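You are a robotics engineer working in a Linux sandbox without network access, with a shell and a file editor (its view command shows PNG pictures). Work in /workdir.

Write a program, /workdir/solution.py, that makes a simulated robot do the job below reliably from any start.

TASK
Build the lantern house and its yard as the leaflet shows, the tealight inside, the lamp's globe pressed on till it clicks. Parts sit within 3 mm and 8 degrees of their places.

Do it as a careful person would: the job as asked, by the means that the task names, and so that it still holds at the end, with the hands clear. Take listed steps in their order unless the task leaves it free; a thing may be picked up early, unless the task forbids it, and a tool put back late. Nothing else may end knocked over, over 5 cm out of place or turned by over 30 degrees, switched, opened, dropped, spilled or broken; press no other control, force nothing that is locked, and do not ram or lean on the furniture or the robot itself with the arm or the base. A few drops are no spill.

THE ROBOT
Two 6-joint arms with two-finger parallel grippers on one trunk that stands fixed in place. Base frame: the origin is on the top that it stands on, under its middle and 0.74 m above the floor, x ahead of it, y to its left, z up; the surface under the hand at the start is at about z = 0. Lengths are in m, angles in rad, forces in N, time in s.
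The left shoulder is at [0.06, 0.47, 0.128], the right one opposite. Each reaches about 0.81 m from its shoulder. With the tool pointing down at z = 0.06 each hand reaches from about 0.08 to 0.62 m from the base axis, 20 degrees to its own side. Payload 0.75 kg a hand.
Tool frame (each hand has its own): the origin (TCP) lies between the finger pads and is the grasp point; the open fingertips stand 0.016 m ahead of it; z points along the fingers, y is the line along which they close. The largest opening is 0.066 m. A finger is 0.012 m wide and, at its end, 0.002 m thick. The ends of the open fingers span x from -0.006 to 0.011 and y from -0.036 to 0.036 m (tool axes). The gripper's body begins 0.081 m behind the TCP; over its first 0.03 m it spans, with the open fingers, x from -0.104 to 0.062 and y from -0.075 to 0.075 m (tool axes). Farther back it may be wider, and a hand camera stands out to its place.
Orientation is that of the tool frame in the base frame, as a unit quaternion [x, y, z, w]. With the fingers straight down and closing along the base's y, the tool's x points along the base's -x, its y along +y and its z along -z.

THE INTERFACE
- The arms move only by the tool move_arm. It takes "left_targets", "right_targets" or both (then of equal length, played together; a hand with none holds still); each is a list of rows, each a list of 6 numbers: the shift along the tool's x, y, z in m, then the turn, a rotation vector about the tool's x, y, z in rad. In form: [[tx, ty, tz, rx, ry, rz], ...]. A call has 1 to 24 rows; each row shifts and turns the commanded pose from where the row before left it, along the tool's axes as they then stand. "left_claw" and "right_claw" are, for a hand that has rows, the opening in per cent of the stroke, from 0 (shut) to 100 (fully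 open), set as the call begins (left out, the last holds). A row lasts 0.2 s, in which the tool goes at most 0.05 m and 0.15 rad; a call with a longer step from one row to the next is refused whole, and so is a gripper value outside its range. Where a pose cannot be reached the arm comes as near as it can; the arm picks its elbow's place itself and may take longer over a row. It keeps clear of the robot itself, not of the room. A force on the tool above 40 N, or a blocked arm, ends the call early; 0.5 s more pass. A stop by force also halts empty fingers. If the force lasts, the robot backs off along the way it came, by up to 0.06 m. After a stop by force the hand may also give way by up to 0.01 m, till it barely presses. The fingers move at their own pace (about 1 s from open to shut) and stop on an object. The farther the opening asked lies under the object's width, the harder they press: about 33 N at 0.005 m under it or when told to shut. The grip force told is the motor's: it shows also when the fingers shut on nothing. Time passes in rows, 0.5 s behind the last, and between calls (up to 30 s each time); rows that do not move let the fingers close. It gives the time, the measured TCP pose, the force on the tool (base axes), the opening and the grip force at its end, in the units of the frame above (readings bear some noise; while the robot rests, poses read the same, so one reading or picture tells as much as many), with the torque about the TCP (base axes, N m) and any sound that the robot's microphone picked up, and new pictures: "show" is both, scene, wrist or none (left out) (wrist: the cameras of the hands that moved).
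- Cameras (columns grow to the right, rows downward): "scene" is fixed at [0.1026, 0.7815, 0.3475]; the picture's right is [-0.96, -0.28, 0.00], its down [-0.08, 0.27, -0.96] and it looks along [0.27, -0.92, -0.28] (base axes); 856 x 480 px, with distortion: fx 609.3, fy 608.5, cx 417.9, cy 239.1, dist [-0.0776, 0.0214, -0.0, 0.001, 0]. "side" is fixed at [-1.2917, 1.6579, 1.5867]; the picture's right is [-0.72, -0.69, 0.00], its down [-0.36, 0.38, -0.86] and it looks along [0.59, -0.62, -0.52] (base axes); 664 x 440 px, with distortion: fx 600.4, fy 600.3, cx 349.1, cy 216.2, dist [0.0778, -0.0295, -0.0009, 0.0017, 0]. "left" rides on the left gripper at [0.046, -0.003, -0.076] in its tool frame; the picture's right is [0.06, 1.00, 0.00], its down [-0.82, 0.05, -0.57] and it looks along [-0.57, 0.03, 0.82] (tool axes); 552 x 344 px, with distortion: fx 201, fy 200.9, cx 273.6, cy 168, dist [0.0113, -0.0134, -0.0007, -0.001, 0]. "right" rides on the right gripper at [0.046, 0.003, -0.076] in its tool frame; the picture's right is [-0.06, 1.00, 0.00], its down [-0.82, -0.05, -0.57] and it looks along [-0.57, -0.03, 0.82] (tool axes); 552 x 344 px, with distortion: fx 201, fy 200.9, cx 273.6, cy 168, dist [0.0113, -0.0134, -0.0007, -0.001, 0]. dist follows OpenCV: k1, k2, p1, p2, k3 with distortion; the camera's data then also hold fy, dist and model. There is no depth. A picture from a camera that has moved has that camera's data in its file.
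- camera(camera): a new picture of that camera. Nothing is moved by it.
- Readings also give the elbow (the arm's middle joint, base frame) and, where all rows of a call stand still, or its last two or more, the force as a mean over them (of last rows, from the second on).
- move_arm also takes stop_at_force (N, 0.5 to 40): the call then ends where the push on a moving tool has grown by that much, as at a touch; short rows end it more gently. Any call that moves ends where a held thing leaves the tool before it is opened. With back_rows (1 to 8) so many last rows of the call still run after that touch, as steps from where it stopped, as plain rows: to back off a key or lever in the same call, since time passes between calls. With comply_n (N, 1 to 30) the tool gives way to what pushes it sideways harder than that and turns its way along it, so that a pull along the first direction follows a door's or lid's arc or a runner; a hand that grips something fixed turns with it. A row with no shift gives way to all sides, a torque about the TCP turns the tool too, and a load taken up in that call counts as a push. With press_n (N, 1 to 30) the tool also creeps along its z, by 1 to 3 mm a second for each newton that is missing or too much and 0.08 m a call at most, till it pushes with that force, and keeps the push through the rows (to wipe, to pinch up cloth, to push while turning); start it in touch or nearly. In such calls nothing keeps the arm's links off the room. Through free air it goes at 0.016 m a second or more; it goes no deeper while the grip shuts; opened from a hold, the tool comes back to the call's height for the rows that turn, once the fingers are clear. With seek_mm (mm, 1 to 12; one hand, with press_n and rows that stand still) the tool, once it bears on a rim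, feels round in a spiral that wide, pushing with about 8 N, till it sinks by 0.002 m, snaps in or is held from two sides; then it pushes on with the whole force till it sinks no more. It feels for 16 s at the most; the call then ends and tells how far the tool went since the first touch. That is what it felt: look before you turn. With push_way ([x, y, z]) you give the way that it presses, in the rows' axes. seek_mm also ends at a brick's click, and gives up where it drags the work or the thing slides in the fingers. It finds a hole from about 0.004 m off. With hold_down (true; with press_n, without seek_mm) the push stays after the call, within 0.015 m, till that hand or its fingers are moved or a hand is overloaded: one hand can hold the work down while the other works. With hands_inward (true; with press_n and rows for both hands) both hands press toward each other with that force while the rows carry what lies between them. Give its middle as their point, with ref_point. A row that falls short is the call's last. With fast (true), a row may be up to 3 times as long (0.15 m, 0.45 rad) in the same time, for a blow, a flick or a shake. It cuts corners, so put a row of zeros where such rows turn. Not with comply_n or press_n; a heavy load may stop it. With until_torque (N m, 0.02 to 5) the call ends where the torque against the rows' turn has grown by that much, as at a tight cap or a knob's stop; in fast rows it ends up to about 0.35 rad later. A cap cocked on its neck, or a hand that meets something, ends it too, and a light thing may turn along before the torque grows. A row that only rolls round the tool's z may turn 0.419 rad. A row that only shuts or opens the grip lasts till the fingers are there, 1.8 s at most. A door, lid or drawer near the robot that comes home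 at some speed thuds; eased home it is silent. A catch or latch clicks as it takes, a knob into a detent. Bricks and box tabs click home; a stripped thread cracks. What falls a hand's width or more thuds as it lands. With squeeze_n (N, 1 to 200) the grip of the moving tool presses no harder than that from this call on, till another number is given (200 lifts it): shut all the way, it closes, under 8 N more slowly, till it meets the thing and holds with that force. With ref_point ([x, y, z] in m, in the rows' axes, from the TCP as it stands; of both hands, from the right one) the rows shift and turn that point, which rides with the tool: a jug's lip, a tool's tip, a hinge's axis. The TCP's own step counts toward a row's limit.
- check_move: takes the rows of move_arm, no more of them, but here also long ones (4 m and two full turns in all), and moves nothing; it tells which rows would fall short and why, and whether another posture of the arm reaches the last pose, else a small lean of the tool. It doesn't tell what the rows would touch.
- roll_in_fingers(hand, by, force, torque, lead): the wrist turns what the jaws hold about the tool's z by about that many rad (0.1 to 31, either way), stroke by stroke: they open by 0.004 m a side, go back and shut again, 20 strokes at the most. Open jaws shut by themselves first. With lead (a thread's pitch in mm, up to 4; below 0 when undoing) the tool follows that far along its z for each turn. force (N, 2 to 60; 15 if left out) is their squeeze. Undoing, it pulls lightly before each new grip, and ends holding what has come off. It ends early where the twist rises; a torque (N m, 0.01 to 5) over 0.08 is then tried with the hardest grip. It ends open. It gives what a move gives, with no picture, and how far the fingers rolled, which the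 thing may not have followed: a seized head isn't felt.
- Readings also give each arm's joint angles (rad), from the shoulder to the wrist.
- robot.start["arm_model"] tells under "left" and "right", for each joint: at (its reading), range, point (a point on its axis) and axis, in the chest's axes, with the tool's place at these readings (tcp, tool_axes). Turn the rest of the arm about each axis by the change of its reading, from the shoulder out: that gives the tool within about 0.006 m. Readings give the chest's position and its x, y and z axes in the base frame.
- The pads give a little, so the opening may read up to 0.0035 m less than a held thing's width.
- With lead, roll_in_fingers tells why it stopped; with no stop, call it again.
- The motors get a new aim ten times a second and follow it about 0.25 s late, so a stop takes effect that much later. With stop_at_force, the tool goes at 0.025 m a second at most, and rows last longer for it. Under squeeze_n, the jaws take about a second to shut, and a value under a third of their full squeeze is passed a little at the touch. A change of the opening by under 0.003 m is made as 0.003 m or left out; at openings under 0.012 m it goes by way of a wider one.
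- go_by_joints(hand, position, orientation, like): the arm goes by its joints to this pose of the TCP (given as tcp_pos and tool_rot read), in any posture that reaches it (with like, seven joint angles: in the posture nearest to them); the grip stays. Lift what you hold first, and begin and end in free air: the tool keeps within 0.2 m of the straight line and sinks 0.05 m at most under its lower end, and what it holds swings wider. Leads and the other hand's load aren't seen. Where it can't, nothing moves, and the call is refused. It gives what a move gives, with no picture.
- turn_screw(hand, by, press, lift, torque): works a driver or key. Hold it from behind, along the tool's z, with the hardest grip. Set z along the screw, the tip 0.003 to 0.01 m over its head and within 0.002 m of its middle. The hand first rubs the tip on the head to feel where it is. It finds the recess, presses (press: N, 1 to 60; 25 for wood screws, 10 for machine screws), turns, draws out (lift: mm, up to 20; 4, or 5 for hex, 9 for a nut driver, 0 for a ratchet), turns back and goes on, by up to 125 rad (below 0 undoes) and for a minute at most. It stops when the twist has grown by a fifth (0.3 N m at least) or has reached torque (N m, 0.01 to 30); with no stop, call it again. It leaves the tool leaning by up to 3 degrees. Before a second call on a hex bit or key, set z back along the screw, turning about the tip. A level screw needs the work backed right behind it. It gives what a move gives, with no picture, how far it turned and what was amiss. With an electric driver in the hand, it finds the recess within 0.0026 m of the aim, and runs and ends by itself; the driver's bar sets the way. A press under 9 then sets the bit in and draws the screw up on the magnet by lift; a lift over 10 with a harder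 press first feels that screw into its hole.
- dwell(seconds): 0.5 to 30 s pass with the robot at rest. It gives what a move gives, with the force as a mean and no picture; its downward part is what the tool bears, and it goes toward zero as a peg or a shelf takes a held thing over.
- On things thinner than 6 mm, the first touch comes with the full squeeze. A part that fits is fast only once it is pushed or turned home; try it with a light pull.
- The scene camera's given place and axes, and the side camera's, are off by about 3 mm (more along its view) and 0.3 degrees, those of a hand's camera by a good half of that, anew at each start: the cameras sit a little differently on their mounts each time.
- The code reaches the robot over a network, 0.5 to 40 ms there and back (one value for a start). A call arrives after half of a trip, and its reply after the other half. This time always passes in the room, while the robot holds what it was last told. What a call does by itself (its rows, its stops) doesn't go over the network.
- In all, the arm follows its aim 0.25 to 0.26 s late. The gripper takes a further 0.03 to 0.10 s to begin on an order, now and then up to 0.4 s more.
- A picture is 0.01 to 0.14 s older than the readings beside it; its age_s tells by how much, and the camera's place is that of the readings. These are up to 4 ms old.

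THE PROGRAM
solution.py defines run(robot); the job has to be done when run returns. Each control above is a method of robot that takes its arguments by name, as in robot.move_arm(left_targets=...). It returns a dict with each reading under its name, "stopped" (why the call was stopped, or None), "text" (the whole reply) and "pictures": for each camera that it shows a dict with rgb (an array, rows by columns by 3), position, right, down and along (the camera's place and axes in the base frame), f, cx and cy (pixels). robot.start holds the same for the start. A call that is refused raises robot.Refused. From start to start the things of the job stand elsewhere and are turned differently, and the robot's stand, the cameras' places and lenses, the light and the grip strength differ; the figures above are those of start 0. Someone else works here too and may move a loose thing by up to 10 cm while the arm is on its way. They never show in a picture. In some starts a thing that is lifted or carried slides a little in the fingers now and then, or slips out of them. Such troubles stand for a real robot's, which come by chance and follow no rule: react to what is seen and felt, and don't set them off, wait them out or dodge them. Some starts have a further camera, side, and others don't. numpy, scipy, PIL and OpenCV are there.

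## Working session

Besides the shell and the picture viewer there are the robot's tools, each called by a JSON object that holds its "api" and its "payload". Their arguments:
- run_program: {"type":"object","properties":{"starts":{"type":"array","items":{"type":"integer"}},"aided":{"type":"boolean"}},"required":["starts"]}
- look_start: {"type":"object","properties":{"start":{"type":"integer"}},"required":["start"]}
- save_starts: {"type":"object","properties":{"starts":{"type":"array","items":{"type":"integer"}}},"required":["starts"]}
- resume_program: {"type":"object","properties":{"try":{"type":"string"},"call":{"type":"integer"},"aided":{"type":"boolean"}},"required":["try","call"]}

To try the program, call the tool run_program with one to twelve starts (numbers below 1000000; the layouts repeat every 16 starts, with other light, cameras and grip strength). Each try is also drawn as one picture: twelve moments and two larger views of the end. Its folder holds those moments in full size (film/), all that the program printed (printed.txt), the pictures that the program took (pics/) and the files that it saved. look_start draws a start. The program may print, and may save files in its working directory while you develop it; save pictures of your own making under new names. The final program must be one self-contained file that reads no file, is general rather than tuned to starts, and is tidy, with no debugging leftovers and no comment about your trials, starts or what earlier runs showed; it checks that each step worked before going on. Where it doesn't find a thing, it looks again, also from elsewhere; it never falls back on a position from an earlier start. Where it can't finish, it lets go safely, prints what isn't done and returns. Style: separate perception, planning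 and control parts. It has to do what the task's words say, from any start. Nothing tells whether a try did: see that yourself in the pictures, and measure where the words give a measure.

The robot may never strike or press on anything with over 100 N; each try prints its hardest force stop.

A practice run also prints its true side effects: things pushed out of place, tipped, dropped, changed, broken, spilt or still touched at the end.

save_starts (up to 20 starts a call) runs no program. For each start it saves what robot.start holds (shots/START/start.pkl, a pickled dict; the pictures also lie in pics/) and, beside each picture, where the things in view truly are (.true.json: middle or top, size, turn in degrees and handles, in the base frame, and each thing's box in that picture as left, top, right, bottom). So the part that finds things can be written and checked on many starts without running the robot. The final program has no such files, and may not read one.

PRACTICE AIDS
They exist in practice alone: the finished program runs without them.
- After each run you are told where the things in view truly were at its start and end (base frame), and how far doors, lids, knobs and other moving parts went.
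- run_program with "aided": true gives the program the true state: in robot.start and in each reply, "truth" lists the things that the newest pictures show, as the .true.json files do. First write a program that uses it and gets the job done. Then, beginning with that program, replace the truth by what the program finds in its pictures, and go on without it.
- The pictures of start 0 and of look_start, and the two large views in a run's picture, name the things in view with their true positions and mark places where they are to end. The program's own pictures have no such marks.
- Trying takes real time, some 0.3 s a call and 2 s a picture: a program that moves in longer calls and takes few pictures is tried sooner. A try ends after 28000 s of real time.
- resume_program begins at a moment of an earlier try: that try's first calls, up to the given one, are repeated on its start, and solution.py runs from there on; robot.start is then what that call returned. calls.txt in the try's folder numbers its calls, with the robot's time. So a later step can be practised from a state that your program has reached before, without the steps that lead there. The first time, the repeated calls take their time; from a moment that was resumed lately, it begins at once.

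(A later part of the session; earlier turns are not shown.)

{"api": "run_program", "payload": {"starts": [192,193,194,195,197,198,200,202,204,205,206,207]}}

```text
start 192: the program ran to its end; ended at 1637 s after 748 calls; force stops 0; side effects: none; picture: runs/040_start192/film.png
truly, at the start (base frame, m): battery tealight middle [0.277, -0.23, 0.027], turned -68.0 degrees; door wall middle [0.264, 0.286, 0.041], turned -90.0 degrees; two window wall middle [0.332, 0.286, 0.041], turned -90.0 degrees; short wall middle [0.4, 0.286, 0.041], turned -90.0 degrees; short wall middle [0.468, 0.286, 0.041], turned -90.0 degrees; picket fence middle [0.264, 0.176, 0.031], turned -90.0 degrees; picket fence middle [0.332, 0.176, 0.031], turned -90.0 degrees; picket fence middle [0.4, 0.176, 0.031], turned -90.0 degrees; tabbed fir half middle [0.334, -0.249, 0.052], turned -90.0 degrees; pointed fir half middle [0.334, -0.354, 0.049], turned -90.0 degrees; tabbed fir half middle [0.402, -0.249, 0.052], turned -90.0 degrees; pointed fir half middle [0.402, -0.354, 0.049], turned -90.0 degrees; tabbed fir half middle [0.47, -0.249, 0.052], turned -90.0 degrees; pointed fir half middle [0.47, -0.354, 0.049], turned -90.0 degrees; lamp post middle [0.254, -0.294, 0.052], turned -90.0 degrees; snowy roof middle [0.129, -0.15, 0.033], turned 173.0 degrees
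truly, at the end (base frame, m): battery tealight middle [0.454, -0.033, 0.043], turned -149.0 degrees; door wall middle [0.422, -0.034, 0.057], turned 90.0 degrees; two window wall middle [0.486, -0.034, 0.057], turned 90.0 degrees; short wall middle [0.453, -0.074, 0.057], turned 180.0 degrees; short wall middle [0.453, 0.006, 0.057], turned 0.0 degrees; picket fence middle [0.352, 0.058, 0.035], turned -90.0 degrees; picket fence middle [0.351, 0.0, 0.035], turned 90.0 degrees; picket fence middle [0.398, 0.082, 0.035], turned 0.0 degrees; tabbed fir half middle [0.467, 0.061, 0.056], turned -90.0 degrees; pointed fir half middle [0.467, 0.062, 0.065], turned 180.0 degrees; tabbed fir half middle [0.467, -0.129, 0.056], turned 90.0 degrees; pointed fir half middle [0.467, -0.129, 0.065], turned 0.0 degrees; tabbed fir half middle [0.381, -0.128, 0.056], turned -90.0 degrees; pointed fir half middle [0.381, -0.128, 0.065], turned 179.0 degrees; lamp post middle [0.363, -0.065, 0.056], turned 44.0 degrees; snowy roof middle [0.454, -0.034, 0.115], turned -91.0 degrees
Setback: the wall 4 does not seem to be where it was.
Setback: the pointed fir half 1 has slid too far in the fingers.
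The lantern house and its yard are built.

start 193: the program ran to its end; ended at 1351 s after 640 calls; force stops 0; side effects: none; picture: runs/040_start193/film.png
truly, at the start (base frame, m): battery tealight middle [0.225, -0.2, 0.027], turned -103.0 degrees; door wall middle [0.264, 0.286, 0.041], turned -90.0 degrees; two window wall middle [0.332, 0.286, 0.041], turned -90.0 degrees; short wall middle [0.4, 0.286, 0.041], turned -90.0 degrees; short wall middle [0.468, 0.286, 0.041], turned -90.0 degrees; picket fence middle [0.264, 0.176, 0.031], turned -90.0 degrees; picket fence middle [0.332, 0.176, 0.031], turned -90.0 degrees; picket fence middle [0.4, 0.176, 0.031], turned -90.0 degrees; tabbed fir half middle [0.334, -0.249, 0.052], turned -90.0 degrees; pointed fir half middle [0.334, -0.354, 0.049], turned -90.0 degrees; tabbed fir half middle [0.402, -0.249, 0.052], turned -90.0 degrees; pointed fir half middle [0.402, -0.354, 0.049], turned -90.0 degrees; tabbed fir half middle [0.47, -0.249, 0.052], turned -90.0 degrees; pointed fir half middle [0.47, -0.354, 0.049], turned -90.0 degrees; lamp post middle [0.254, -0.294, 0.052], turned -90.0 degrees; snowy roof middle [0.175, 0.017, 0.039], turned 160.0 degrees
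truly, at the end (base frame, m): battery tealight middle [0.454, -0.033, 0.043], turned 57.0 degrees; door wall middle [0.422, -0.034, 0.057], turned 90.0 degrees; two window wall middle [0.486, -0.033, 0.057], turned 90.0 degrees; short wall middle [0.454, -0.074, 0.057], turned -180.0 degrees; short wall middle [0.453, 0.006, 0.057], turned 0.0 degrees; picket fence middle [0.352, 0.058, 0.035], turned -90.0 degrees; picket fence middle [0.352, 0.0, 0.035], turned 90.0 degrees; picket fence middle [0.398, 0.082, 0.035], turned 0.0 degrees; tabbed fir half middle [0.467, 0.061, 0.056], turned -90.0 degrees; pointed fir half middle [0.467, 0.061, 0.065], turned 0.0 degrees; tabbed fir half middle [0.467, -0.129, 0.056], turned 90.0 degrees; pointed fir half middle [0.467, -0.128, 0.065], turned 1.0 degrees; tabbed fir half middle [0.382, -0.129, 0.056], turned -90.0 degrees; pointed fir half middle [0.382, -0.129, 0.065], turned 180.0 degrees; lamp post middle [0.364, -0.066, 0.056], turned 46.0 degrees; snowy roof middle [0.454, -0.033, 0.115], turned -90.0 degrees
The lantern house and its yard are built.

start 194: the program ran to its end; ended at 1908 s after 851 calls; force stops 0; side effects: none; picture: runs/040_start194/film.png
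truly, at the start (base frame, m): battery tealight middle [0.12, -0.183, 0.018], turned 74.0 degrees; door wall middle [0.264, 0.286, 0.041], turned -90.0 degrees; two window wall middle [0.332, 0.286, 0.041], turned -90.0 degrees; short wall middle [0.4, 0.286, 0.041], turned -90.0 degrees; short wall middle [0.468, 0.286, 0.041], turned -90.0 degrees; picket fence middle [0.264, 0.176, 0.031], turned -90.0 degrees; picket fence middle [0.332, 0.176, 0.031], turned -90.0 degrees; picket fence middle [0.4, 0.176, 0.031], turned -90.0 degrees; tabbed fir half middle [0.335, -0.249, 0.052], turned -90.0 degrees; pointed fir half middle [0.334, -0.354, 0.049], turned -90.0 degrees; tabbed fir half middle [0.403, -0.249, 0.052], turned -90.0 degrees; pointed fir half middle [0.402, -0.354, 0.049], turned -90.0 degrees; tabbed fir half middle [0.471, -0.249, 0.052], turned -90.0 degrees; pointed fir half middle [0.47, -0.354, 0.049], turned -90.0 degrees; lamp post middle [0.254, -0.294, 0.052], turned -90.0 degrees; snowy roof middle [0.257, -0.028, 0.042], turned 70.0 degrees
truly, at the end (base frame, m): battery tealight middle [0.454, -0.033, 0.043], turned -58.0 degrees; door wall middle [0.422, -0.034, 0.057], turned 90.0 degrees; two window wall middle [0.486, -0.033, 0.057], turned 90.0 degrees; short wall middle [0.453, -0.073, 0.057], turned 180.0 degrees; short wall middle [0.454, 0.006, 0.057], turned 0.0 degrees; picket fence middle [0.352, 0.059, 0.035], turned -90.0 degrees; picket fence middle [0.352, 0.001, 0.035], turned 90.0 degrees; picket fence middle [0.398, 0.083, 0.035], turned 0.0 degrees; tabbed fir half middle [0.528, 0.082, 0.017], turned 132.0 degrees; pointed fir half middle [0.289, 0.087, 0.027], turned 38.0 degrees; tabbed fir half middle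 [0.467, -0.128, 0.056], turned 90.0 degrees; pointed fir half middle [0.467, -0.128, 0.065], turned 0.0 degrees; tabbed fir half middle [0.382, -0.128, 0.056], turned -90.0 degrees; pointed fir half middle [0.382, -0.128, 0.065], turned 0.0 degrees; lamp post middle [0.364, -0.065, 0.056], turned 60.0 degrees; snowy roof middle [0.453, -0.033, 0.115], turned -90.0 degrees
Setback: the pointed fir half 1 has slid too far in the fingers.
Setback: the tabbed fir half 1 does not seem to be where it was.
Setback: the tabbed fir half 1 has left its place.
Setback: the tabbed fir half 1 has left its place.
Setback: the tabbed fir half 1 has left its place.
Setback: the tabbed fir half 1 has left its place.
Setback: the tabbed fir half 1 has left its place.
Setback: no grip on the tabbed fir half 1 is in reach.
Setback: no grip on the tabbed fir half 1 is in reach.
Setback: no grip on the tabbed fir half 1 is in reach.
Setback: no grip on the tabbed fir half 1 is in reach.
Setback: no grip on the tabbed fir half 1 is in reach.
Setback: no grip on the tabbed fir half 1 is in reach.
Setback: no grip on the tabbed fir half 1 is in reach.
Setback: the right arm was stopped: out of reach.
Setback: no grip on the tabbed fir half 1 is in reach.
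Setback: no grip on the tabbed fir half 1 is in reach.
Setback: no grip on the tabbed fir half 1 is in reach.
Setback: no grip on the tabbed fir half 1 is in reach.
Setback: no grip on the tabbed fir half 1 is in reach.
Setback: no grip on the tabbed fir half 1 is in reach.
Setback: no grip on the tabbed fir half 1 is in reach.
Setback: no grip on the tabbed fir half 1 is in reach.
Setback: no grip on the tabbed fir half 1 is in reach.
Setback: no grip on the tabbed fir half 1 is in reach.
Setback: no grip on the tabbed fir half 1 is in reach.
Setback: no grip on the tabbed fir half 1 is in reach.
Setback: no grip on the tabbed fir half 1 is in reach.
Setback: no grip on the tabbed fir half 1 is in reach.
Not done: tabbed fir half 1, pointed fir half 1.

start 195: the program ran to its end; ended at 1598 s after 732 calls; force stops 0; side effects: none; picture: runs/040_start195/film.png
truly, at the start (base frame, m): battery tealight middle [0.031, -0.14, 0.018], turned 52.0 degrees; door wall middle [0.214, 0.336, 0.041], turned -90.0 degrees; two window wall middle [0.282, 0.336, 0.041], turned -90.0 degrees; short wall middle [0.35, 0.336, 0.041], turned -90.0 degrees; short wall middle [0.418, 0.336, 0.041], turned -90.0 degrees; picket fence middle [0.214, 0.226, 0.031], turned -90.0 degrees; picket fence middle [0.282, 0.226, 0.031], turned -90.0 degrees; picket fence middle [0.35, 0.226, 0.031], turned -90.0 degrees; tabbed fir half middle [0.285, -0.199, 0.052], turned -90.0 degrees; pointed fir half middle [0.284, -0.304, 0.049], turned -90.0 degrees; tabbed fir half middle [0.353, -0.199, 0.052], turned -90.0 degrees; pointed fir half middle [0.352, -0.304, 0.049], turned -90.0 degrees; tabbed fir half middle [0.421, -0.199, 0.052], turned -90.0 degrees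; pointed fir half middle [0.42, -0.304, 0.049], turned -90.0 degrees; lamp post middle [0.204, -0.244, 0.052], turned -90.0 degrees; snowy roof middle [0.183, 0.095, 0.042], turned 16.0 degrees
truly, at the end (base frame, m): battery tealight middle [0.403, 0.017, 0.043], turned -80.0 degrees; door wall middle [0.372, 0.016, 0.057], turned 90.0 degrees; two window wall middle [0.435, 0.017, 0.057], turned 90.0 degrees; short wall middle [0.403, -0.023, 0.057], turned 180.0 degrees; short wall middle [0.403, 0.057, 0.057], turned 180.0 degrees; picket fence middle [0.301, 0.109, 0.035], turned -90.0 degrees; picket fence middle [0.302, 0.051, 0.035], turned -89.0 degrees; picket fence middle [0.348, 0.133, 0.035], turned -180.0 degrees; tabbed fir half middle [0.417, 0.112, 0.056], turned -90.0 degrees; pointed fir half middle [0.416, 0.112, 0.065], turned 180.0 degrees; tabbed fir half middle [0.416, -0.079, 0.056], turned 90.0 degrees; pointed fir half middle [0.416, -0.079, 0.065], turned 5.0 degrees; tabbed fir half middle [0.332, -0.078, 0.056], turned -90.0 degrees; pointed fir half middle [0.332, -0.078, 0.065], turned 1.0 degrees; lamp post middle [0.314, -0.015, 0.056], turned -14.0 degrees; snowy roof middle [0.404, 0.016, 0.115], turned -90.0 degrees
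The lantern house and its yard are built.

start 197: the program ran to its end; ended at 1088 s after 491 calls; force stops 0; side effects: house fir1 is still touched; picture: runs/040_start197/film.png
truly, at the start (base frame, m): battery tealight middle [0.155, -0.2, 0.027], turned -162.0 degrees; door wall middle [0.214, 0.286, 0.041], turned -90.0 degrees; two window wall middle [0.282, 0.286, 0.041], turned -90.0 degrees; short wall middle [0.35, 0.286, 0.041], turned -90.0 degrees; short wall middle [0.418, 0.286, 0.041], turned -90.0 degrees; picket fence middle [0.214, 0.176, 0.031], turned -90.0 degrees; picket fence middle [0.282, 0.176, 0.031], turned -90.0 degrees; picket fence middle [0.35, 0.176, 0.031], turned -90.0 degrees; tabbed fir half middle [0.285, -0.249, 0.052], turned -90.0 degrees; pointed fir half middle [0.284, -0.354, 0.049], turned -90.0 degrees; tabbed fir half middle [0.353, -0.249, 0.052], turned -90.0 degrees; pointed fir half middle [0.352, -0.354, 0.049], turned -90.0 degrees; tabbed fir half middle [0.421, -0.249, 0.052], turned -90.0 degrees; pointed fir half middle [0.42, -0.354, 0.049], turned -90.0 degrees; lamp post middle [0.204, -0.294, 0.052], turned -90.0 degrees; snowy roof middle [0.15, 0.043, 0.042], turned 131.0 degrees
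truly, at the end (base frame, m): battery tealight middle [0.404, -0.034, 0.043], turned 179.0 degrees; door wall middle [0.372, -0.034, 0.057], turned 90.0 degrees; two window wall middle [0.436, -0.034, 0.057], turned 90.0 degrees; short wall middle [0.404, -0.074, 0.057], turned -180.0 degrees; short wall middle [0.404, 0.006, 0.057], turned -180.0 degrees; picket fence middle [0.214, 0.176, 0.031], turned -90.0 degrees; picket fence middle [0.282, 0.176, 0.031], turned -90.0 degrees; picket fence middle [0.35, 0.176, 0.031], turned -90.0 degrees; tabbed fir half middle [0.417, 0.061, 0.056], turned 91.0 degrees; pointed fir half middle [0.417, 0.062, 0.065], turned 1.0 degrees; tabbed fir half middle [0.398, 0.265, 0.324], turned 57.0 degrees; pointed fir half middle [0.479, -0.128, 0.028], turned -179.0 degrees; tabbed fir half middle [0.33, -0.129, 0.056], turned -90.0 degrees; pointed fir half middle [0.42, -0.354, 0.049], turned -90.0 degrees; lamp post middle [0.204, -0.294, 0.052], turned -90.0 degrees; snowy roof middle [0.15, 0.043, 0.042], turned 131.0 degrees
Setback: the pointed fir half 2 does not seem to be where it was.
Setback: the tabbed fir half 2 does not seem to be where it was.
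Setback: the tabbed fir half 2 was not found.
Setback: the right arm was stopped: out of reach.
Setback: no clear way back for the right arm.
Setback: no clear way back for the right arm.
Setback: no clear way back for the right arm.
Setback: no clear way back for the right arm.
Setback: no clear way back for the right arm.
Setback: no clear way back for the right arm.
Setback: no clear way back for the right arm.
Setback: no clear way back for the right arm.
Setback: no clear way back for the right arm.
Setback: no clear way back for the right arm.
Not done: tabbed fir half 2, pointed fir half 2, pointed fir half 3, fence 1, fence 2, fence 3, lamp post, globe, roof, chimney.

start 198: the program ran to its end; ended at 1758 s after 810 calls; force stops 0; side effects: none; picture: runs/040_start198/film.png
truly, at the start (base frame, m): battery tealight middle [0.211, -0.22, 0.027], turned -66.0 degrees; door wall middle [0.264, 0.286, 0.041], turned -90.0 degrees; two window wall middle [0.332, 0.286, 0.041], turned -90.0 degrees; short wall middle [0.4, 0.286, 0.041], turned -90.0 degrees; short wall middle [0.468, 0.286, 0.041], turned -90.0 degrees; picket fence middle [0.264, 0.176, 0.031], turned -90.0 degrees; picket fence middle [0.332, 0.176, 0.031], turned -90.0 degrees; picket fence middle [0.4, 0.176, 0.031], turned -90.0 degrees; tabbed fir half middle [0.334, -0.249, 0.052], turned -90.0 degrees; pointed fir half middle [0.334, -0.354, 0.049], turned -90.0 degrees; tabbed fir half middle [0.402, -0.249, 0.052], turned -90.0 degrees; pointed fir half middle [0.402, -0.354, 0.049], turned -90.0 degrees; tabbed fir half middle [0.47, -0.249, 0.052], turned -90.0 degrees; pointed fir half middle [0.47, -0.354, 0.049], turned -90.0 degrees; lamp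 post middle [0.254, -0.294, 0.052], turned -90.0 degrees; snowy roof middle [0.185, -0.018, 0.04], turned 169.0 degrees
truly, at the end (base frame, m): battery tealight middle [0.455, -0.034, 0.043], turned 99.0 degrees; door wall middle [0.423, -0.034, 0.057], turned 90.0 degrees; two window wall middle [0.487, -0.034, 0.057], turned 90.0 degrees; short wall middle [0.455, -0.074, 0.057], turned -180.0 degrees; short wall middle [0.454, 0.006, 0.057], turned -180.0 degrees; picket fence middle [0.353, 0.058, 0.035], turned -90.0 degrees; picket fence middle [0.353, 0.0, 0.035], turned 90.0 degrees; picket fence middle [0.399, 0.082, 0.035], turned 0.0 degrees; tabbed fir half middle [0.467, 0.061, 0.056], turned 90.0 degrees; pointed fir half middle [0.468, 0.061, 0.065], turned 0.0 degrees; tabbed fir half middle [0.468, -0.129, 0.056], turned 90.0 degrees; pointed fir half middle [0.468, -0.129, 0.065], turned 0.0 degrees; tabbed fir half middle [0.383, -0.129, 0.056], turned -90.0 degrees; pointed fir half middle [0.383, -0.129, 0.065], turned 0.0 degrees; lamp post middle [0.365, -0.066, 0.056], turned 119.0 degrees; snowy roof middle [0.455, -0.034, 0.115], turned -90.0 degrees
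Setback: the tabbed fir half 2 does not seem to be where it was.
Setback: the tabbed fir half 2 has left its place.
Setback: the tabbed fir half 2 has left its place.
Setback: the tabbed fir half 2 has left its place.
Setback: the tabbed fir half 2 has left its place.
Setback: the tabbed fir half 2 has left its place.
Setback: the tabbed fir half 2 has left its place.
Setback: the right arm was stopped: stopped in row 7 (right hand): the held thing left the tool; the commanded pose is now the measured one.
The lantern house and its yard are built.

start 200: the program ran to its end; ended at 4488 s after 1817 calls; force stops 0; side effects: none; picture: runs/040_start200/film.png
truly, at the start (base frame, m): battery tealight middle [0.225, -0.197, 0.027], turned 50.0 degrees; door wall middle [0.264, 0.286, 0.041], turned -90.0 degrees; two window wall middle [0.332, 0.286, 0.041], turned -90.0 degrees; short wall middle [0.4, 0.286, 0.041], turned -90.0 degrees; short wall middle [0.468, 0.286, 0.041], turned -90.0 degrees; picket fence middle [0.264, 0.176, 0.031], turned -90.0 degrees; picket fence middle [0.332, 0.176, 0.031], turned -90.0 degrees; picket fence middle [0.4, 0.176, 0.031], turned -90.0 degrees; tabbed fir half middle [0.335, -0.249, 0.052], turned -90.0 degrees; pointed fir half middle [0.334, -0.354, 0.049], turned -90.0 degrees; tabbed fir half middle [0.403, -0.249, 0.052], turned -90.0 degrees; pointed fir half middle [0.402, -0.354, 0.049], turned -90.0 degrees; tabbed fir half middle [0.471, -0.249, 0.052], turned -90.0 degrees; pointed fir half middle [0.47, -0.354, 0.049], turned -90.0 degrees; lamp post middle [0.254, -0.294, 0.052], turned -90.0 degrees; snowy roof middle [0.25, 0.042, 0.042], turned 47.0 degrees
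truly, at the end (base frame, m): battery tealight middle [0.455, -0.035, 0.043], turned -41.0 degrees; door wall middle [0.422, -0.034, 0.057], turned 90.0 degrees; two window wall middle [0.487, -0.035, 0.057], turned 90.0 degrees; short wall middle [0.454, -0.074, 0.057], turned 180.0 degrees; short wall middle [0.455, 0.006, 0.057], turned 180.0 degrees; picket fence middle [0.353, 0.058, 0.035], turned -90.0 degrees; picket fence middle [0.353, 0.0, 0.035], turned 91.0 degrees; picket fence middle [0.399, 0.082, 0.035], turned 0.0 degrees; tabbed fir half middle [0.468, 0.061, 0.056], turned -91.0 degrees; pointed fir half middle [0.468, 0.061, 0.065], turned -1.0 degrees; tabbed fir half middle [0.468, -0.129, 0.056], turned -90.0 degrees; pointed fir half middle [0.468, -0.13, 0.065], turned -1.0 degrees; tabbed fir half middle [0.422, -0.129, 0.027], turned -90.0 degrees; pointed fir half middle [0.337, -0.13, 0.027], turned -90.0 degrees; lamp post middle [0.364, -0.066, 0.056], turned 135.0 degrees; snowy roof middle [0.455, -0.035, 0.115], turned -90.0 degrees
Setback: the tabbed fir half 2 does not seem to be where it was.
Setback: the tabbed fir half 2 has left its place.
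Setback: the tabbed fir half 2 has left its place.
Setback: the tabbed fir half 2 has left its place.
Setback: the tabbed fir half 2 has left its place.
Setback: the tabbed fir half 2 has left its place.
Setback: the tabbed fir half 2 has left its place.
Setback: the pointed fir half 3 does not seem to be where it was.
Setback: the pointed fir half 3 was not found.
Setback: the pointed fir half 3 was not found.
Setback: the pointed fir half 3 was not found.
Setback: the pointed fir half 3 was not found.
Setback: the pointed fir half 3 was not found.
Setback: the pointed fir half 3 was not found.
Setback: the globe did not go in.
Setback: the tabbed fir half 3 was not found.
Setback: the tabbed fir half 3 was not found.
Setback: the tabbed fir half 3 was not found.
Setback: the tabbed fir half 3 was not found.
Setback: the tabbed fir half 3 was not found.
Setback: the tabbed fir half 3 was not found.
Setback: the tabbed fir half 3 was not found.
Setback: no grip on the pointed fir half 2 is in reach.
Setback: no grip on the pointed fir half 2 is in reach.
Setback: no grip on the pointed fir half 2 is in reach.
Setback: no grip on the pointed fir half 2 is in reach.
Setback: no grip on the pointed fir half 2 is in reach.
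Setback: no grip on the pointed fir half 2 is in reach.
Setback: no grip on the pointed fir half 2 is in reach.
Setback: the tabbed fir half 3 was not found.
Setback: the tabbed fir half 3 was not found.
Setback: the tabbed fir half 3 was not found.
Setback: the tabbed fir half 3 does not seem to be where it was.
Setback: the tabbed fir half 3 cannot be pressed down.
Setback: the tabbed fir half 3 cannot be pressed down.
Setback: the tabbed fir half 3 cannot be pressed down.
Setback: no grip on the pointed fir half 2 is in reach.
Setback: no grip on the pointed fir half 2 is in reach.
Setback: no grip on the pointed fir half 2 is in reach.
Setback: no grip on the pointed fir half 2 is in reach.
Setback: no grip on the pointed fir half 2 is in reach.
Setback: no grip on the pointed fir half 2 is in reach.
Setback: no grip on the pointed fir half 2 is in reach.
Not done: tabbed fir half 3, pointed fir half 2, pointed fir half 3.

start 202: the program ran to its end; ended at 1776 s after 786 calls; force stops 0; side effects: none; picture: runs/040_start202/film.png
truly, at the start (base frame, m): battery tealight middle [0.217, -0.206, 0.027], turned -117.0 degrees; door wall middle [0.264, 0.286, 0.041], turned -90.0 degrees; two window wall middle [0.332, 0.286, 0.041], turned -90.0 degrees; short wall middle [0.4, 0.286, 0.041], turned -90.0 degrees; short wall middle [0.468, 0.286, 0.041], turned -90.0 degrees; picket fence middle [0.264, 0.176, 0.031], turned -90.0 degrees; picket fence middle [0.332, 0.176, 0.031], turned -90.0 degrees; picket fence middle [0.4, 0.176, 0.031], turned -90.0 degrees; tabbed fir half middle [0.334, -0.249, 0.052], turned -90.0 degrees; pointed fir half middle [0.334, -0.354, 0.049], turned -90.0 degrees; tabbed fir half middle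 [0.402, -0.249, 0.052], turned -90.0 degrees; pointed fir half middle [0.402, -0.354, 0.049], turned -90.0 degrees; tabbed fir half middle [0.47, -0.249, 0.052], turned -90.0 degrees; pointed fir half middle [0.47, -0.354, 0.049], turned -90.0 degrees; lamp post middle [0.254, -0.294, 0.052], turned -90.0 degrees; snowy roof middle [0.192, 0.07, 0.041], turned -29.0 degrees
truly, at the end (base frame, m): battery tealight middle [0.454, -0.034, 0.043], turned 150.0 degrees; door wall middle [0.422, -0.034, 0.057], turned 90.0 degrees; two window wall middle [0.486, -0.034, 0.057], turned 90.0 degrees; short wall middle [0.454, -0.074, 0.057], turned -180.0 degrees; short wall middle [0.454, 0.006, 0.057], turned 0.0 degrees; picket fence middle [0.352, 0.058, 0.035], turned -91.0 degrees; picket fence middle [0.352, 0.0, 0.035], turned 90.0 degrees; picket fence middle [0.398, 0.082, 0.035], turned 0.0 degrees; tabbed fir half middle [0.508, 0.06, 0.027], turned -90.0 degrees; pointed fir half middle [0.452, 0.044, 0.029], turned -31.0 degrees; tabbed fir half middle [0.467, -0.129, 0.056], turned 90.0 degrees; pointed fir half middle [0.467, -0.128, 0.065], turned 0.0 degrees; tabbed fir half middle [0.382, -0.129, 0.056], turned -90.0 degrees; pointed fir half middle [0.382, -0.129, 0.065], turned -180.0 degrees; lamp post middle [0.364, -0.066, 0.056], turned 45.0 degrees; snowy roof middle [0.454, -0.035, 0.115], turned -90.0 degrees
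Setback: the pointed fir half 1 does not seem to be where it was.
Setback: no grip on the pointed fir half 1 is in reach.
Setback: no grip on the pointed fir half 1 is in reach.
Setback: no grip on the pointed fir half 1 is in reach.
Setback: the pointed fir half 1 does not seem to be where it was.
Setback: no grip on the pointed fir half 1 is in reach.
Setback: no grip on the pointed fir half 1 is in reach.
Setback: no grip on the pointed fir half 1 is in reach.
Setback: no grip on the pointed fir half 1 is in reach.
Setback: no grip on the pointed fir half 1 is in reach.
Setback: no grip on the pointed fir half 1 is in reach.
Setback: no grip on the pointed fir half 1 is in reach.
Setback: no grip on the pointed fir half 1 is in reach.
Setback: no grip on the pointed fir half 1 is in reach.
Setback: no grip on the pointed fir half 1 is in reach.
Setback: no grip on the pointed fir half 1 is in reach.
Setback: no grip on the pointed fir half 1 is in reach.
Setback: no grip on the pointed fir half 1 is in reach.
Setback: no grip on the pointed fir half 1 is in reach.
Setback: no grip on the pointed fir half 1 is in reach.
Setback: no grip on the pointed fir half 1 is in reach.
Not done: tabbed fir half 1, pointed fir half 1.

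start 204: the program ran to its end; ended at 3610 s after 1508 calls; force stops 0; side effects: none; picture: runs/040_start204/film.png
truly, at the start (base frame, m): battery tealight middle [0.28, -0.177, 0.027], turned -26.0 degrees; door wall middle [0.264, 0.286, 0.041], turned -90.0 degrees; two window wall middle [0.332, 0.286, 0.041], turned -90.0 degrees; short wall middle [0.4, 0.286, 0.041], turned -90.0 degrees; short wall middle [0.468, 0.286, 0.041], turned -90.0 degrees; picket fence middle [0.264, 0.176, 0.031], turned -90.0 degrees; picket fence middle [0.332, 0.176, 0.031], turned -90.0 degrees; picket fence middle [0.4, 0.176, 0.031], turned -90.0 degrees; tabbed fir half middle [0.334, -0.249, 0.052], turned -90.0 degrees; pointed fir half middle [0.334, -0.354, 0.049], turned -90.0 degrees; tabbed fir half middle [0.402, -0.249, 0.052], turned -90.0 degrees; pointed fir half middle [0.402, -0.354, 0.049], turned -90.0 degrees; tabbed fir half middle [0.47, -0.249, 0.052], turned -90.0 degrees; pointed fir half middle [0.47, -0.354, 0.049], turned -90.0 degrees; lamp post middle [0.254, -0.294, 0.052], turned -90.0 degrees; snowy roof middle [0.166, -0.108, 0.038], turned 179.0 degrees
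truly, at the end (base frame, m): battery tealight middle [0.454, -0.034, 0.043], turned 141.0 degrees; door wall middle [0.422, -0.034, 0.057], turned 90.0 degrees; two window wall middle [0.486, -0.034, 0.057], turned 90.0 degrees; short wall middle [0.454, -0.074, 0.057], turned 180.0 degrees; short wall middle [0.454, 0.006, 0.057], turned 0.0 degrees; picket fence middle [0.352, 0.058, 0.035], turned -90.0 degrees; picket fence middle [0.352, 0.0, 0.035], turned -90.0 degrees; picket fence middle [0.398, 0.082, 0.035], turned 0.0 degrees; tabbed fir half middle [0.529, 0.058, 0.018], turned 89.0 degrees; pointed fir half middle [0.462, 0.062, 0.066], turned 0.0 degrees; tabbed fir half middle [0.467, -0.129, 0.056], turned 91.0 degrees; pointed fir half middle [0.467, -0.129, 0.065], turned 7.0 degrees; tabbed fir half middle [0.382, -0.129, 0.056], turned 90.0 degrees; pointed fir half middle [0.382, -0.129, 0.065], turned 0.0 degrees; lamp post middle [0.364, -0.066, 0.056], turned -29.0 degrees; snowy roof middle [0.453, -0.035, 0.115], turned -90.0 degrees
Setback: the tealight does not seem to be where it was.
Setback: the tabbed fir half 3 does not seem to be where it was.
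Setback: the tabbed fir half 3 has left its place.
Setback: the tabbed fir half 3 has left its place.
Setback: the tabbed fir half 3 has left its place.
Setback: the tabbed fir half 3 has left its place.
Setback: the tabbed fir half 3 has left its place.
Setback: the tabbed fir half 3 has left its place.
Setback: the tabbed fir half 1 was not found.
Setback: the tabbed fir half 1 was not found.
Setback: the tabbed fir half 1 was not found.
Setback: the tabbed fir half 1 was not found.
Setback: the tabbed fir half 1 was not found.
Setback: the tabbed fir half 1 was not found.
Setback: the tabbed fir half 1 was not found.
Setback: the pointed fir half 2 was not found.
Setback: the pointed fir half 2 was not found.
Setback: the tabbed fir half 1 was not found.
Setback: the tabbed fir half 1 was not found.
Setback: the tabbed fir half 1 was not found.
Setback: the tabbed fir half 1 was not found.
Setback: the tabbed fir half 1 was not found.
Setback: the tabbed fir half 1 was not found.
Setback: the tabbed fir half 1 was not found.
Not done: tabbed fir half 1.

start 205: the program ran to its end; ended at 3680 s after 1507 calls; force stops 0; side effects: none; picture: runs/040_start205/film.png
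truly, at the start (base frame, m): battery tealight middle [0.27, -0.189, 0.027], turned 152.0 degrees; door wall middle [0.264, 0.286, 0.041], turned -90.0 degrees; two window wall middle [0.332, 0.286, 0.041], turned -90.0 degrees; short wall middle [0.4, 0.286, 0.041], turned -90.0 degrees; short wall middle [0.468, 0.286, 0.041], turned -90.0 degrees; picket fence middle [0.264, 0.176, 0.031], turned -90.0 degrees; picket fence middle [0.332, 0.176, 0.031], turned -90.0 degrees; picket fence middle [0.4, 0.176, 0.031], turned -90.0 degrees; tabbed fir half middle [0.334, -0.249, 0.052], turned -90.0 degrees; pointed fir half middle [0.334, -0.354, 0.049], turned -90.0 degrees; tabbed fir half middle [0.402, -0.249, 0.052], turned -90.0 degrees; pointed fir half middle [0.402, -0.354, 0.049], turned -90.0 degrees; tabbed fir half middle [0.47, -0.249, 0.052], turned -90.0 degrees; pointed fir half middle [0.47, -0.354, 0.049], turned -90.0 degrees; lamp post middle [0.254, -0.294, 0.052], turned -90.0 degrees; snowy roof middle [0.175, -0.065, 0.039], turned -137.0 degrees
truly, at the end (base frame, m): battery tealight middle [0.454, -0.034, 0.043], turned 69.0 degrees; door wall middle [0.422, -0.034, 0.057], turned 90.0 degrees; two window wall middle [0.486, -0.033, 0.057], turned 90.0 degrees; short wall middle [0.453, -0.073, 0.057], turned 180.0 degrees; short wall middle [0.454, 0.006, 0.057], turned 0.0 degrees; picket fence middle [0.352, 0.059, 0.035], turned -90.0 degrees; picket fence middle [0.352, 0.0, 0.035], turned 90.0 degrees; picket fence middle [0.398, 0.082, 0.035], turned 0.0 degrees; tabbed fir half middle [0.506, 0.053, 0.027], turned -94.0 degrees; pointed fir half middle [0.469, 0.074, 0.066], turned 90.0 degrees; tabbed fir half middle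 [0.467, -0.129, 0.056], turned -90.0 degrees; pointed fir half middle [0.467, -0.129, 0.065], turned -180.0 degrees; tabbed fir half middle [0.382, -0.129, 0.056], turned -90.0 degrees; pointed fir half middle [0.382, -0.129, 0.065], turned 180.0 degrees; lamp post middle [0.364, -0.066, 0.056], turned 45.0 degrees; snowy roof middle [0.455, -0.034, 0.115], turned -90.0 degrees
Setback: the tabbed fir half 1 does not seem to be where it was.
Setback: the tabbed fir half 1 has left its place.
Setback: the tabbed fir half 1 has left its place.
Setback: the tabbed fir half 1 has left its place.
Setback: the tabbed fir half 1 has left its place.
Setback: the tabbed fir half 1 has left its place.
Setback: the tabbed fir half 1 has left its place.
Setback: the pointed fir half 1 does not seem to be where it was.
Setback: the pointed fir half 1 was not found.
Setback: the pointed fir half 1 was not found.
Setback: no grip on the pointed fir half 1 is in reach.
Setback: no grip on the pointed fir half 1 is in reach.
Setback: no grip on the pointed fir half 1 is in reach.
Setback: no grip on the pointed fir half 1 is in reach.
Setback: the tabbed fir half 2 does not seem to be where it was.
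Setback: the right arm was stopped: stopped in row 3 (right hand): the held thing left the tool; the commanded pose is now the measured one.
Setback: the tabbed fir half 1 does not seem to be where it was.
Setback: the tabbed fir half 1 was not found.
Setback: the tabbed fir half 1 was not found.
Setback: the tabbed fir half 1 was not found.
Setback: the tabbed fir half 1 was not found.
Setback: the tabbed fir half 1 was not found.
Setback: the tabbed fir half 1 was not found.
Setback: the tabbed fir half 1 was not found.
Setback: the tabbed fir half 1 was not found.
Setback: the tabbed fir half 1 was not found.
Setback: the tabbed fir half 1 was not found.
Setback: the tabbed fir half 1 was not found.
Setback: the tabbed fir half 1 was not found.
Not done: tabbed fir half 1, pointed fir half 1.

start 206: the program ran to its end; ended at 5164 s after 2058 calls; force stops 0; side effects: none; picture: runs/040_start206/film.png
truly, at the start (base frame, m): battery tealight middle [0.189, -0.287, 0.023], turned 85.0 degrees; door wall middle [0.264, 0.236, 0.041], turned -90.0 degrees; two window wall middle [0.332, 0.236, 0.041], turned -90.0 degrees; short wall middle [0.4, 0.236, 0.041], turned -90.0 degrees; short wall middle [0.468, 0.236, 0.041], turned -90.0 degrees; picket fence middle [0.264, 0.126, 0.031], turned -90.0 degrees; picket fence middle [0.332, 0.126, 0.031], turned -90.0 degrees; picket fence middle [0.4, 0.126, 0.031], turned -90.0 degrees; tabbed fir half middle [0.334, -0.299, 0.052], turned -90.0 degrees; pointed fir half middle [0.334, -0.404, 0.049], turned -90.0 degrees; tabbed fir half middle [0.402, -0.299, 0.052], turned -90.0 degrees; pointed fir half middle [0.402, -0.404, 0.049], turned -90.0 degrees; tabbed fir half middle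 [0.47, -0.299, 0.052], turned -90.0 degrees; pointed fir half middle [0.47, -0.404, 0.049], turned -90.0 degrees; lamp post middle [0.254, -0.344, 0.052], turned -90.0 degrees; snowy roof middle [0.167, 0.002, 0.038], turned 58.0 degrees
truly, at the end (base frame, m): battery tealight middle [0.454, -0.084, 0.043], turned -25.0 degrees; door wall middle [0.422, -0.083, 0.057], turned 90.0 degrees; two window wall middle [0.486, -0.083, 0.057], turned 90.0 degrees; short wall middle [0.454, -0.123, 0.057], turned 0.0 degrees; short wall middle [0.453, -0.043, 0.057], turned -179.0 degrees; picket fence middle [0.351, 0.008, 0.035], turned -90.0 degrees; picket fence middle [0.352, -0.05, 0.035], turned 91.0 degrees; picket fence middle [0.398, 0.032, 0.035], turned 0.0 degrees; tabbed fir half middle [0.466, 0.012, 0.056], turned 90.0 degrees; pointed fir half middle [0.466, 0.012, 0.065], turned -1.0 degrees; tabbed fir half middle [0.468, -0.178, 0.056], turned 90.0 degrees; pointed fir half middle [0.468, -0.179, 0.065], turned -1.0 degrees; tabbed fir half middle [0.275, 0.061, 0.017], turned -157.0 degrees; pointed fir half middle [0.382, -0.173, 0.063], turned 91.0 degrees; lamp post middle [0.364, -0.116, 0.056], turned 16.0 degrees; snowy roof middle [0.455, -0.084, 0.115], turned -90.0 degrees
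Setback: the pointed fir half 3 does not seem to be where it was.
Setback: the tabbed fir half 3 does not seem to be where it was.
Setback: the tabbed fir half 3 was not found.
Setback: the tabbed fir half 3 was not found.
Setback: the tabbed fir half 3 was not found.
Setback: the tabbed fir half 3 was not found.
Setback: the tabbed fir half 3 was not found.
Setback: the tabbed fir half 3 was not found.
Setback: the tabbed fir half 3 was not found.
Setback: the tabbed fir half 3 was not found.
Setback: the tabbed fir half 3 was not found.
Setback: the pointed fir half 3 was not found.
Setback: the pointed fir half 3 was not found.
Setback: the pointed fir half 3 was not found.
Setback: the pointed fir half 3 was not found.
Setback: the pointed fir half 3 was not found.
Setback: the pointed fir half 3 was not found.
Setback: the pointed fir half 3 was not found.
Setback: the pointed fir half 3 was not found.
Setback: the pointed fir half 3 was not found.
Setback: the pointed fir half 3 was not found.
Setback: the pointed fir half 3 was not found.
Setback: the pointed fir half 3 was not found.
Setback: the pointed fir half 3 was not found.
Setback: the right arm was stopped: out of reach.
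Setback: the pointed fir half 3 was not found.
Setback: the pointed fir half 3 was not found.
Setback: the pointed fir half 3 was not found.
Setback: the pointed fir half 3 was not found.
Setback: the pointed fir half 3 was not found.
Setback: the pointed fir half 3 was not found.
Setback: the pointed fir half 3 was not found.
Not done: pointed fir half 3.

start 207: the program ran to its end; ended at 4051 s after 1662 calls; force stops 0; side effects: none; picture: runs/040_start207/film.png
truly, at the start (base frame, m): battery tealight middle [0.241, -0.28, 0.027], turned -112.0 degrees; door wall middle [0.264, 0.236, 0.041], turned -90.0 degrees; two window wall middle [0.332, 0.236, 0.041], turned -90.0 degrees; short wall middle [0.4, 0.236, 0.041], turned -90.0 degrees; short wall middle [0.468, 0.236, 0.041], turned -90.0 degrees; picket fence middle [0.264, 0.126, 0.031], turned -90.0 degrees; picket fence middle [0.332, 0.126, 0.031], turned -90.0 degrees; picket fence middle [0.4, 0.126, 0.031], turned -90.0 degrees; tabbed fir half middle [0.335, -0.299, 0.052], turned -90.0 degrees; pointed fir half middle [0.334, -0.404, 0.049], turned -90.0 degrees; tabbed fir half middle [0.403, -0.299, 0.052], turned -90.0 degrees; pointed fir half middle [0.402, -0.404, 0.049], turned -90.0 degrees; tabbed fir half middle [0.471, -0.299, 0.052], turned -90.0 degrees; pointed fir half middle [0.47, -0.404, 0.049], turned -90.0 degrees; lamp post middle [0.254, -0.344, 0.052], turned -90.0 degrees; snowy roof middle [0.237, -0.021, 0.042], turned 111.0 degrees
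truly, at the end (base frame, m): battery tealight middle [0.454, -0.083, 0.043], turned 64.0 degrees; door wall middle [0.422, -0.084, 0.057], turned 90.0 degrees; two window wall middle [0.486, -0.083, 0.057], turned 90.0 degrees; short wall middle [0.454, -0.124, 0.057], turned 0.0 degrees; short wall middle [0.454, -0.043, 0.057], turned -180.0 degrees; picket fence middle [0.352, 0.008, 0.035], turned -90.0 degrees; picket fence middle [0.352, -0.05, 0.035], turned 90.0 degrees; picket fence middle [0.398, 0.033, 0.035], turned 0.0 degrees; tabbed fir half middle [0.467, 0.011, 0.056], turned 90.0 degrees; pointed fir half middle [0.467, 0.011, 0.065], turned -2.0 degrees; tabbed fir half middle [0.521, -0.175, 0.02], turned 97.0 degrees; pointed fir half middle [0.219, 0.072, 0.049], turned 57.0 degrees; tabbed fir half middle [0.382, -0.179, 0.056], turned -90.0 degrees; pointed fir half middle [0.382, -0.179, 0.065], turned -180.0 degrees; lamp post middle [0.364, -0.116, 0.056], turned 0.0 degrees; snowy roof middle [0.454, -0.084, 0.115], turned -90.0 degrees
Setback: the tabbed fir half 2 does not seem to be where it was.
Setback: the tabbed fir half 2 was not found.
Setback: the tabbed fir half 2 was not found.
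Setback: the tabbed fir half 2 was not found.
Setback: the tabbed fir half 2 was not found.
Setback: the tabbed fir half 2 has left its place.
Setback: the tabbed fir half 2 has left its place.
Setback: the fingers missed the tabbed fir half 2.
Setback: the tabbed fir half 2 was not found.
Setback: the tabbed fir half 2 was not found.
Setback: the tabbed fir half 2 was not found.
Setback: the tabbed fir half 2 was not found.
Setback: the tabbed fir half 2 was not found.
Setback: the tabbed fir half 2 was not found.
Setback: the tabbed fir half 2 was not found.
Setback: the right arm was stopped: out of reach.
Setback: the tabbed fir half 2 was not found.
Setback: the tabbed fir half 2 was not found.
Setback: the tabbed fir half 2 was not found.
Setback: the tabbed fir half 2 was not found.
Setback: the tabbed fir half 2 was not found.
Setback: the tabbed fir half 2 was not found.
Setback: the tabbed fir half 2 was not found.
Setback: the tabbed fir half 2 was not found.
Setback: the tabbed fir half 2 was not found.
Setback: the tabbed fir half 2 was not found.
Setback: the tabbed fir half 2 was not found.
Setback: the tabbed fir half 2 was not found.
Not done: tabbed fir half 2, pointed fir half 2.
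```

```bash
cd /workdir; ls; ls dev dev_old5; for f in p1_geometry p2_models p3_vision p4_kinematics p5_world p6_finding p7_planning p8_grips p9_control p10_scout p11_job; do echo "== $f"; diff dev_old5/$f.py dev/$f.py | wc -l; done
```

```text
dev
dev_old1
dev_old2
dev_old3
dev_old4
dev_old5
fallback1.py
fallback2.py
fallback3.py
nt.sh
pics
runs
shots
solution.py
start0
v
whole.py
dev:
P.json
W.pkl
__pycache__
ba.py
build.py
cam.py
chain.py
chk2.pkl
devlog.py
dropper.py
e1.py
e2.py
e3.py
ed.py
ends.py
gmodel.py
hook.py
jl.py
jl2.py
jl3.py
jl4.py
kin.py
notes.txt
old
ov.py
ov2.py
ov3.py
p10_scout.py
p11_job.py
p1_geometry.py
p2_models.py
p3_vision.py
p4_kinematics.py
p5_world.py
p6_finding.py
p7_planning.py
p8_grips.py
p9_control.py
plot.py
sh2.py
sheet.py
slides.py
stub.py
t1.py
t10.py
t11.py
t12.py
t13.py
t14.py
t15.py
t16.py
t17.py
t18.py
t19.py
t2.py
t20.py
t21.py
t22.py
t23.py
t24.py
t25.py
t26.py
t27.py
t3.py
t4.py
t40.py
t41.py
t42.py
t43.py
t44.py
t5.py
t50.py
t51.py
t52.py
t53.py
t6.py
t7.py
t8.py
t9.py
viz.py
vw.py
x_base.py
x_check.py
x_drop.py
x_drop2.py
x_jam.py
x_part.py
x_sync.py
xlib.py

dev_old5:
P.json
W.pkl
__pycache__
ba.py
build.py
cam.py
chain.py
chk2.pkl
devlog.py
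dropper.py
e1.py
e2.py
e3.py
ed.py
ends.py
gmodel.py
hook.py
jl.py
jl2.py
jl3.py
jl4.py
kin.py
notes.txt
old
ov.py
ov2.py
ov3.py
p10_scout.py
p11_job.py
p1_geometry.py
p2_models.py
p3_vision.py
p4_kinematics.py
p5_world.py
p6_finding.py
p7_planning.py
p8_grips.py
p9_control.py
plot.py
sh2.py
sheet.py
slides.py
stub.py
t1.py
t10.py
t11.py
t12.py
t13.py
t14.py
t15.py
t16.py
t17.py
t18.py
t19.py
t2.py
t20.py
t21.py
t22.py
t23.py
t24.py
t25.py
t26.py
t27.py
t3.py
t4.py
t40.py
t41.py
t42.py
t43.py
t44.py
t5.py
t50.py
t51.py
t52.py
t6.py
t7.py
t8.py
t9.py
viz.py
vw.py
x_base.py
x_check.py
x_drop.py
x_drop2.py
x_jam.py
x_part.py
x_sync.py
xlib.py
== p1_geometry
0
== p2_models
0
== p3_vision
0
== p4_kinematics
0
== p5_world
0
== p6_finding
0
== p7_planning
0
== p8_grips
47
== p9_control
9
== p10_scout
0
== p11_job
79
```

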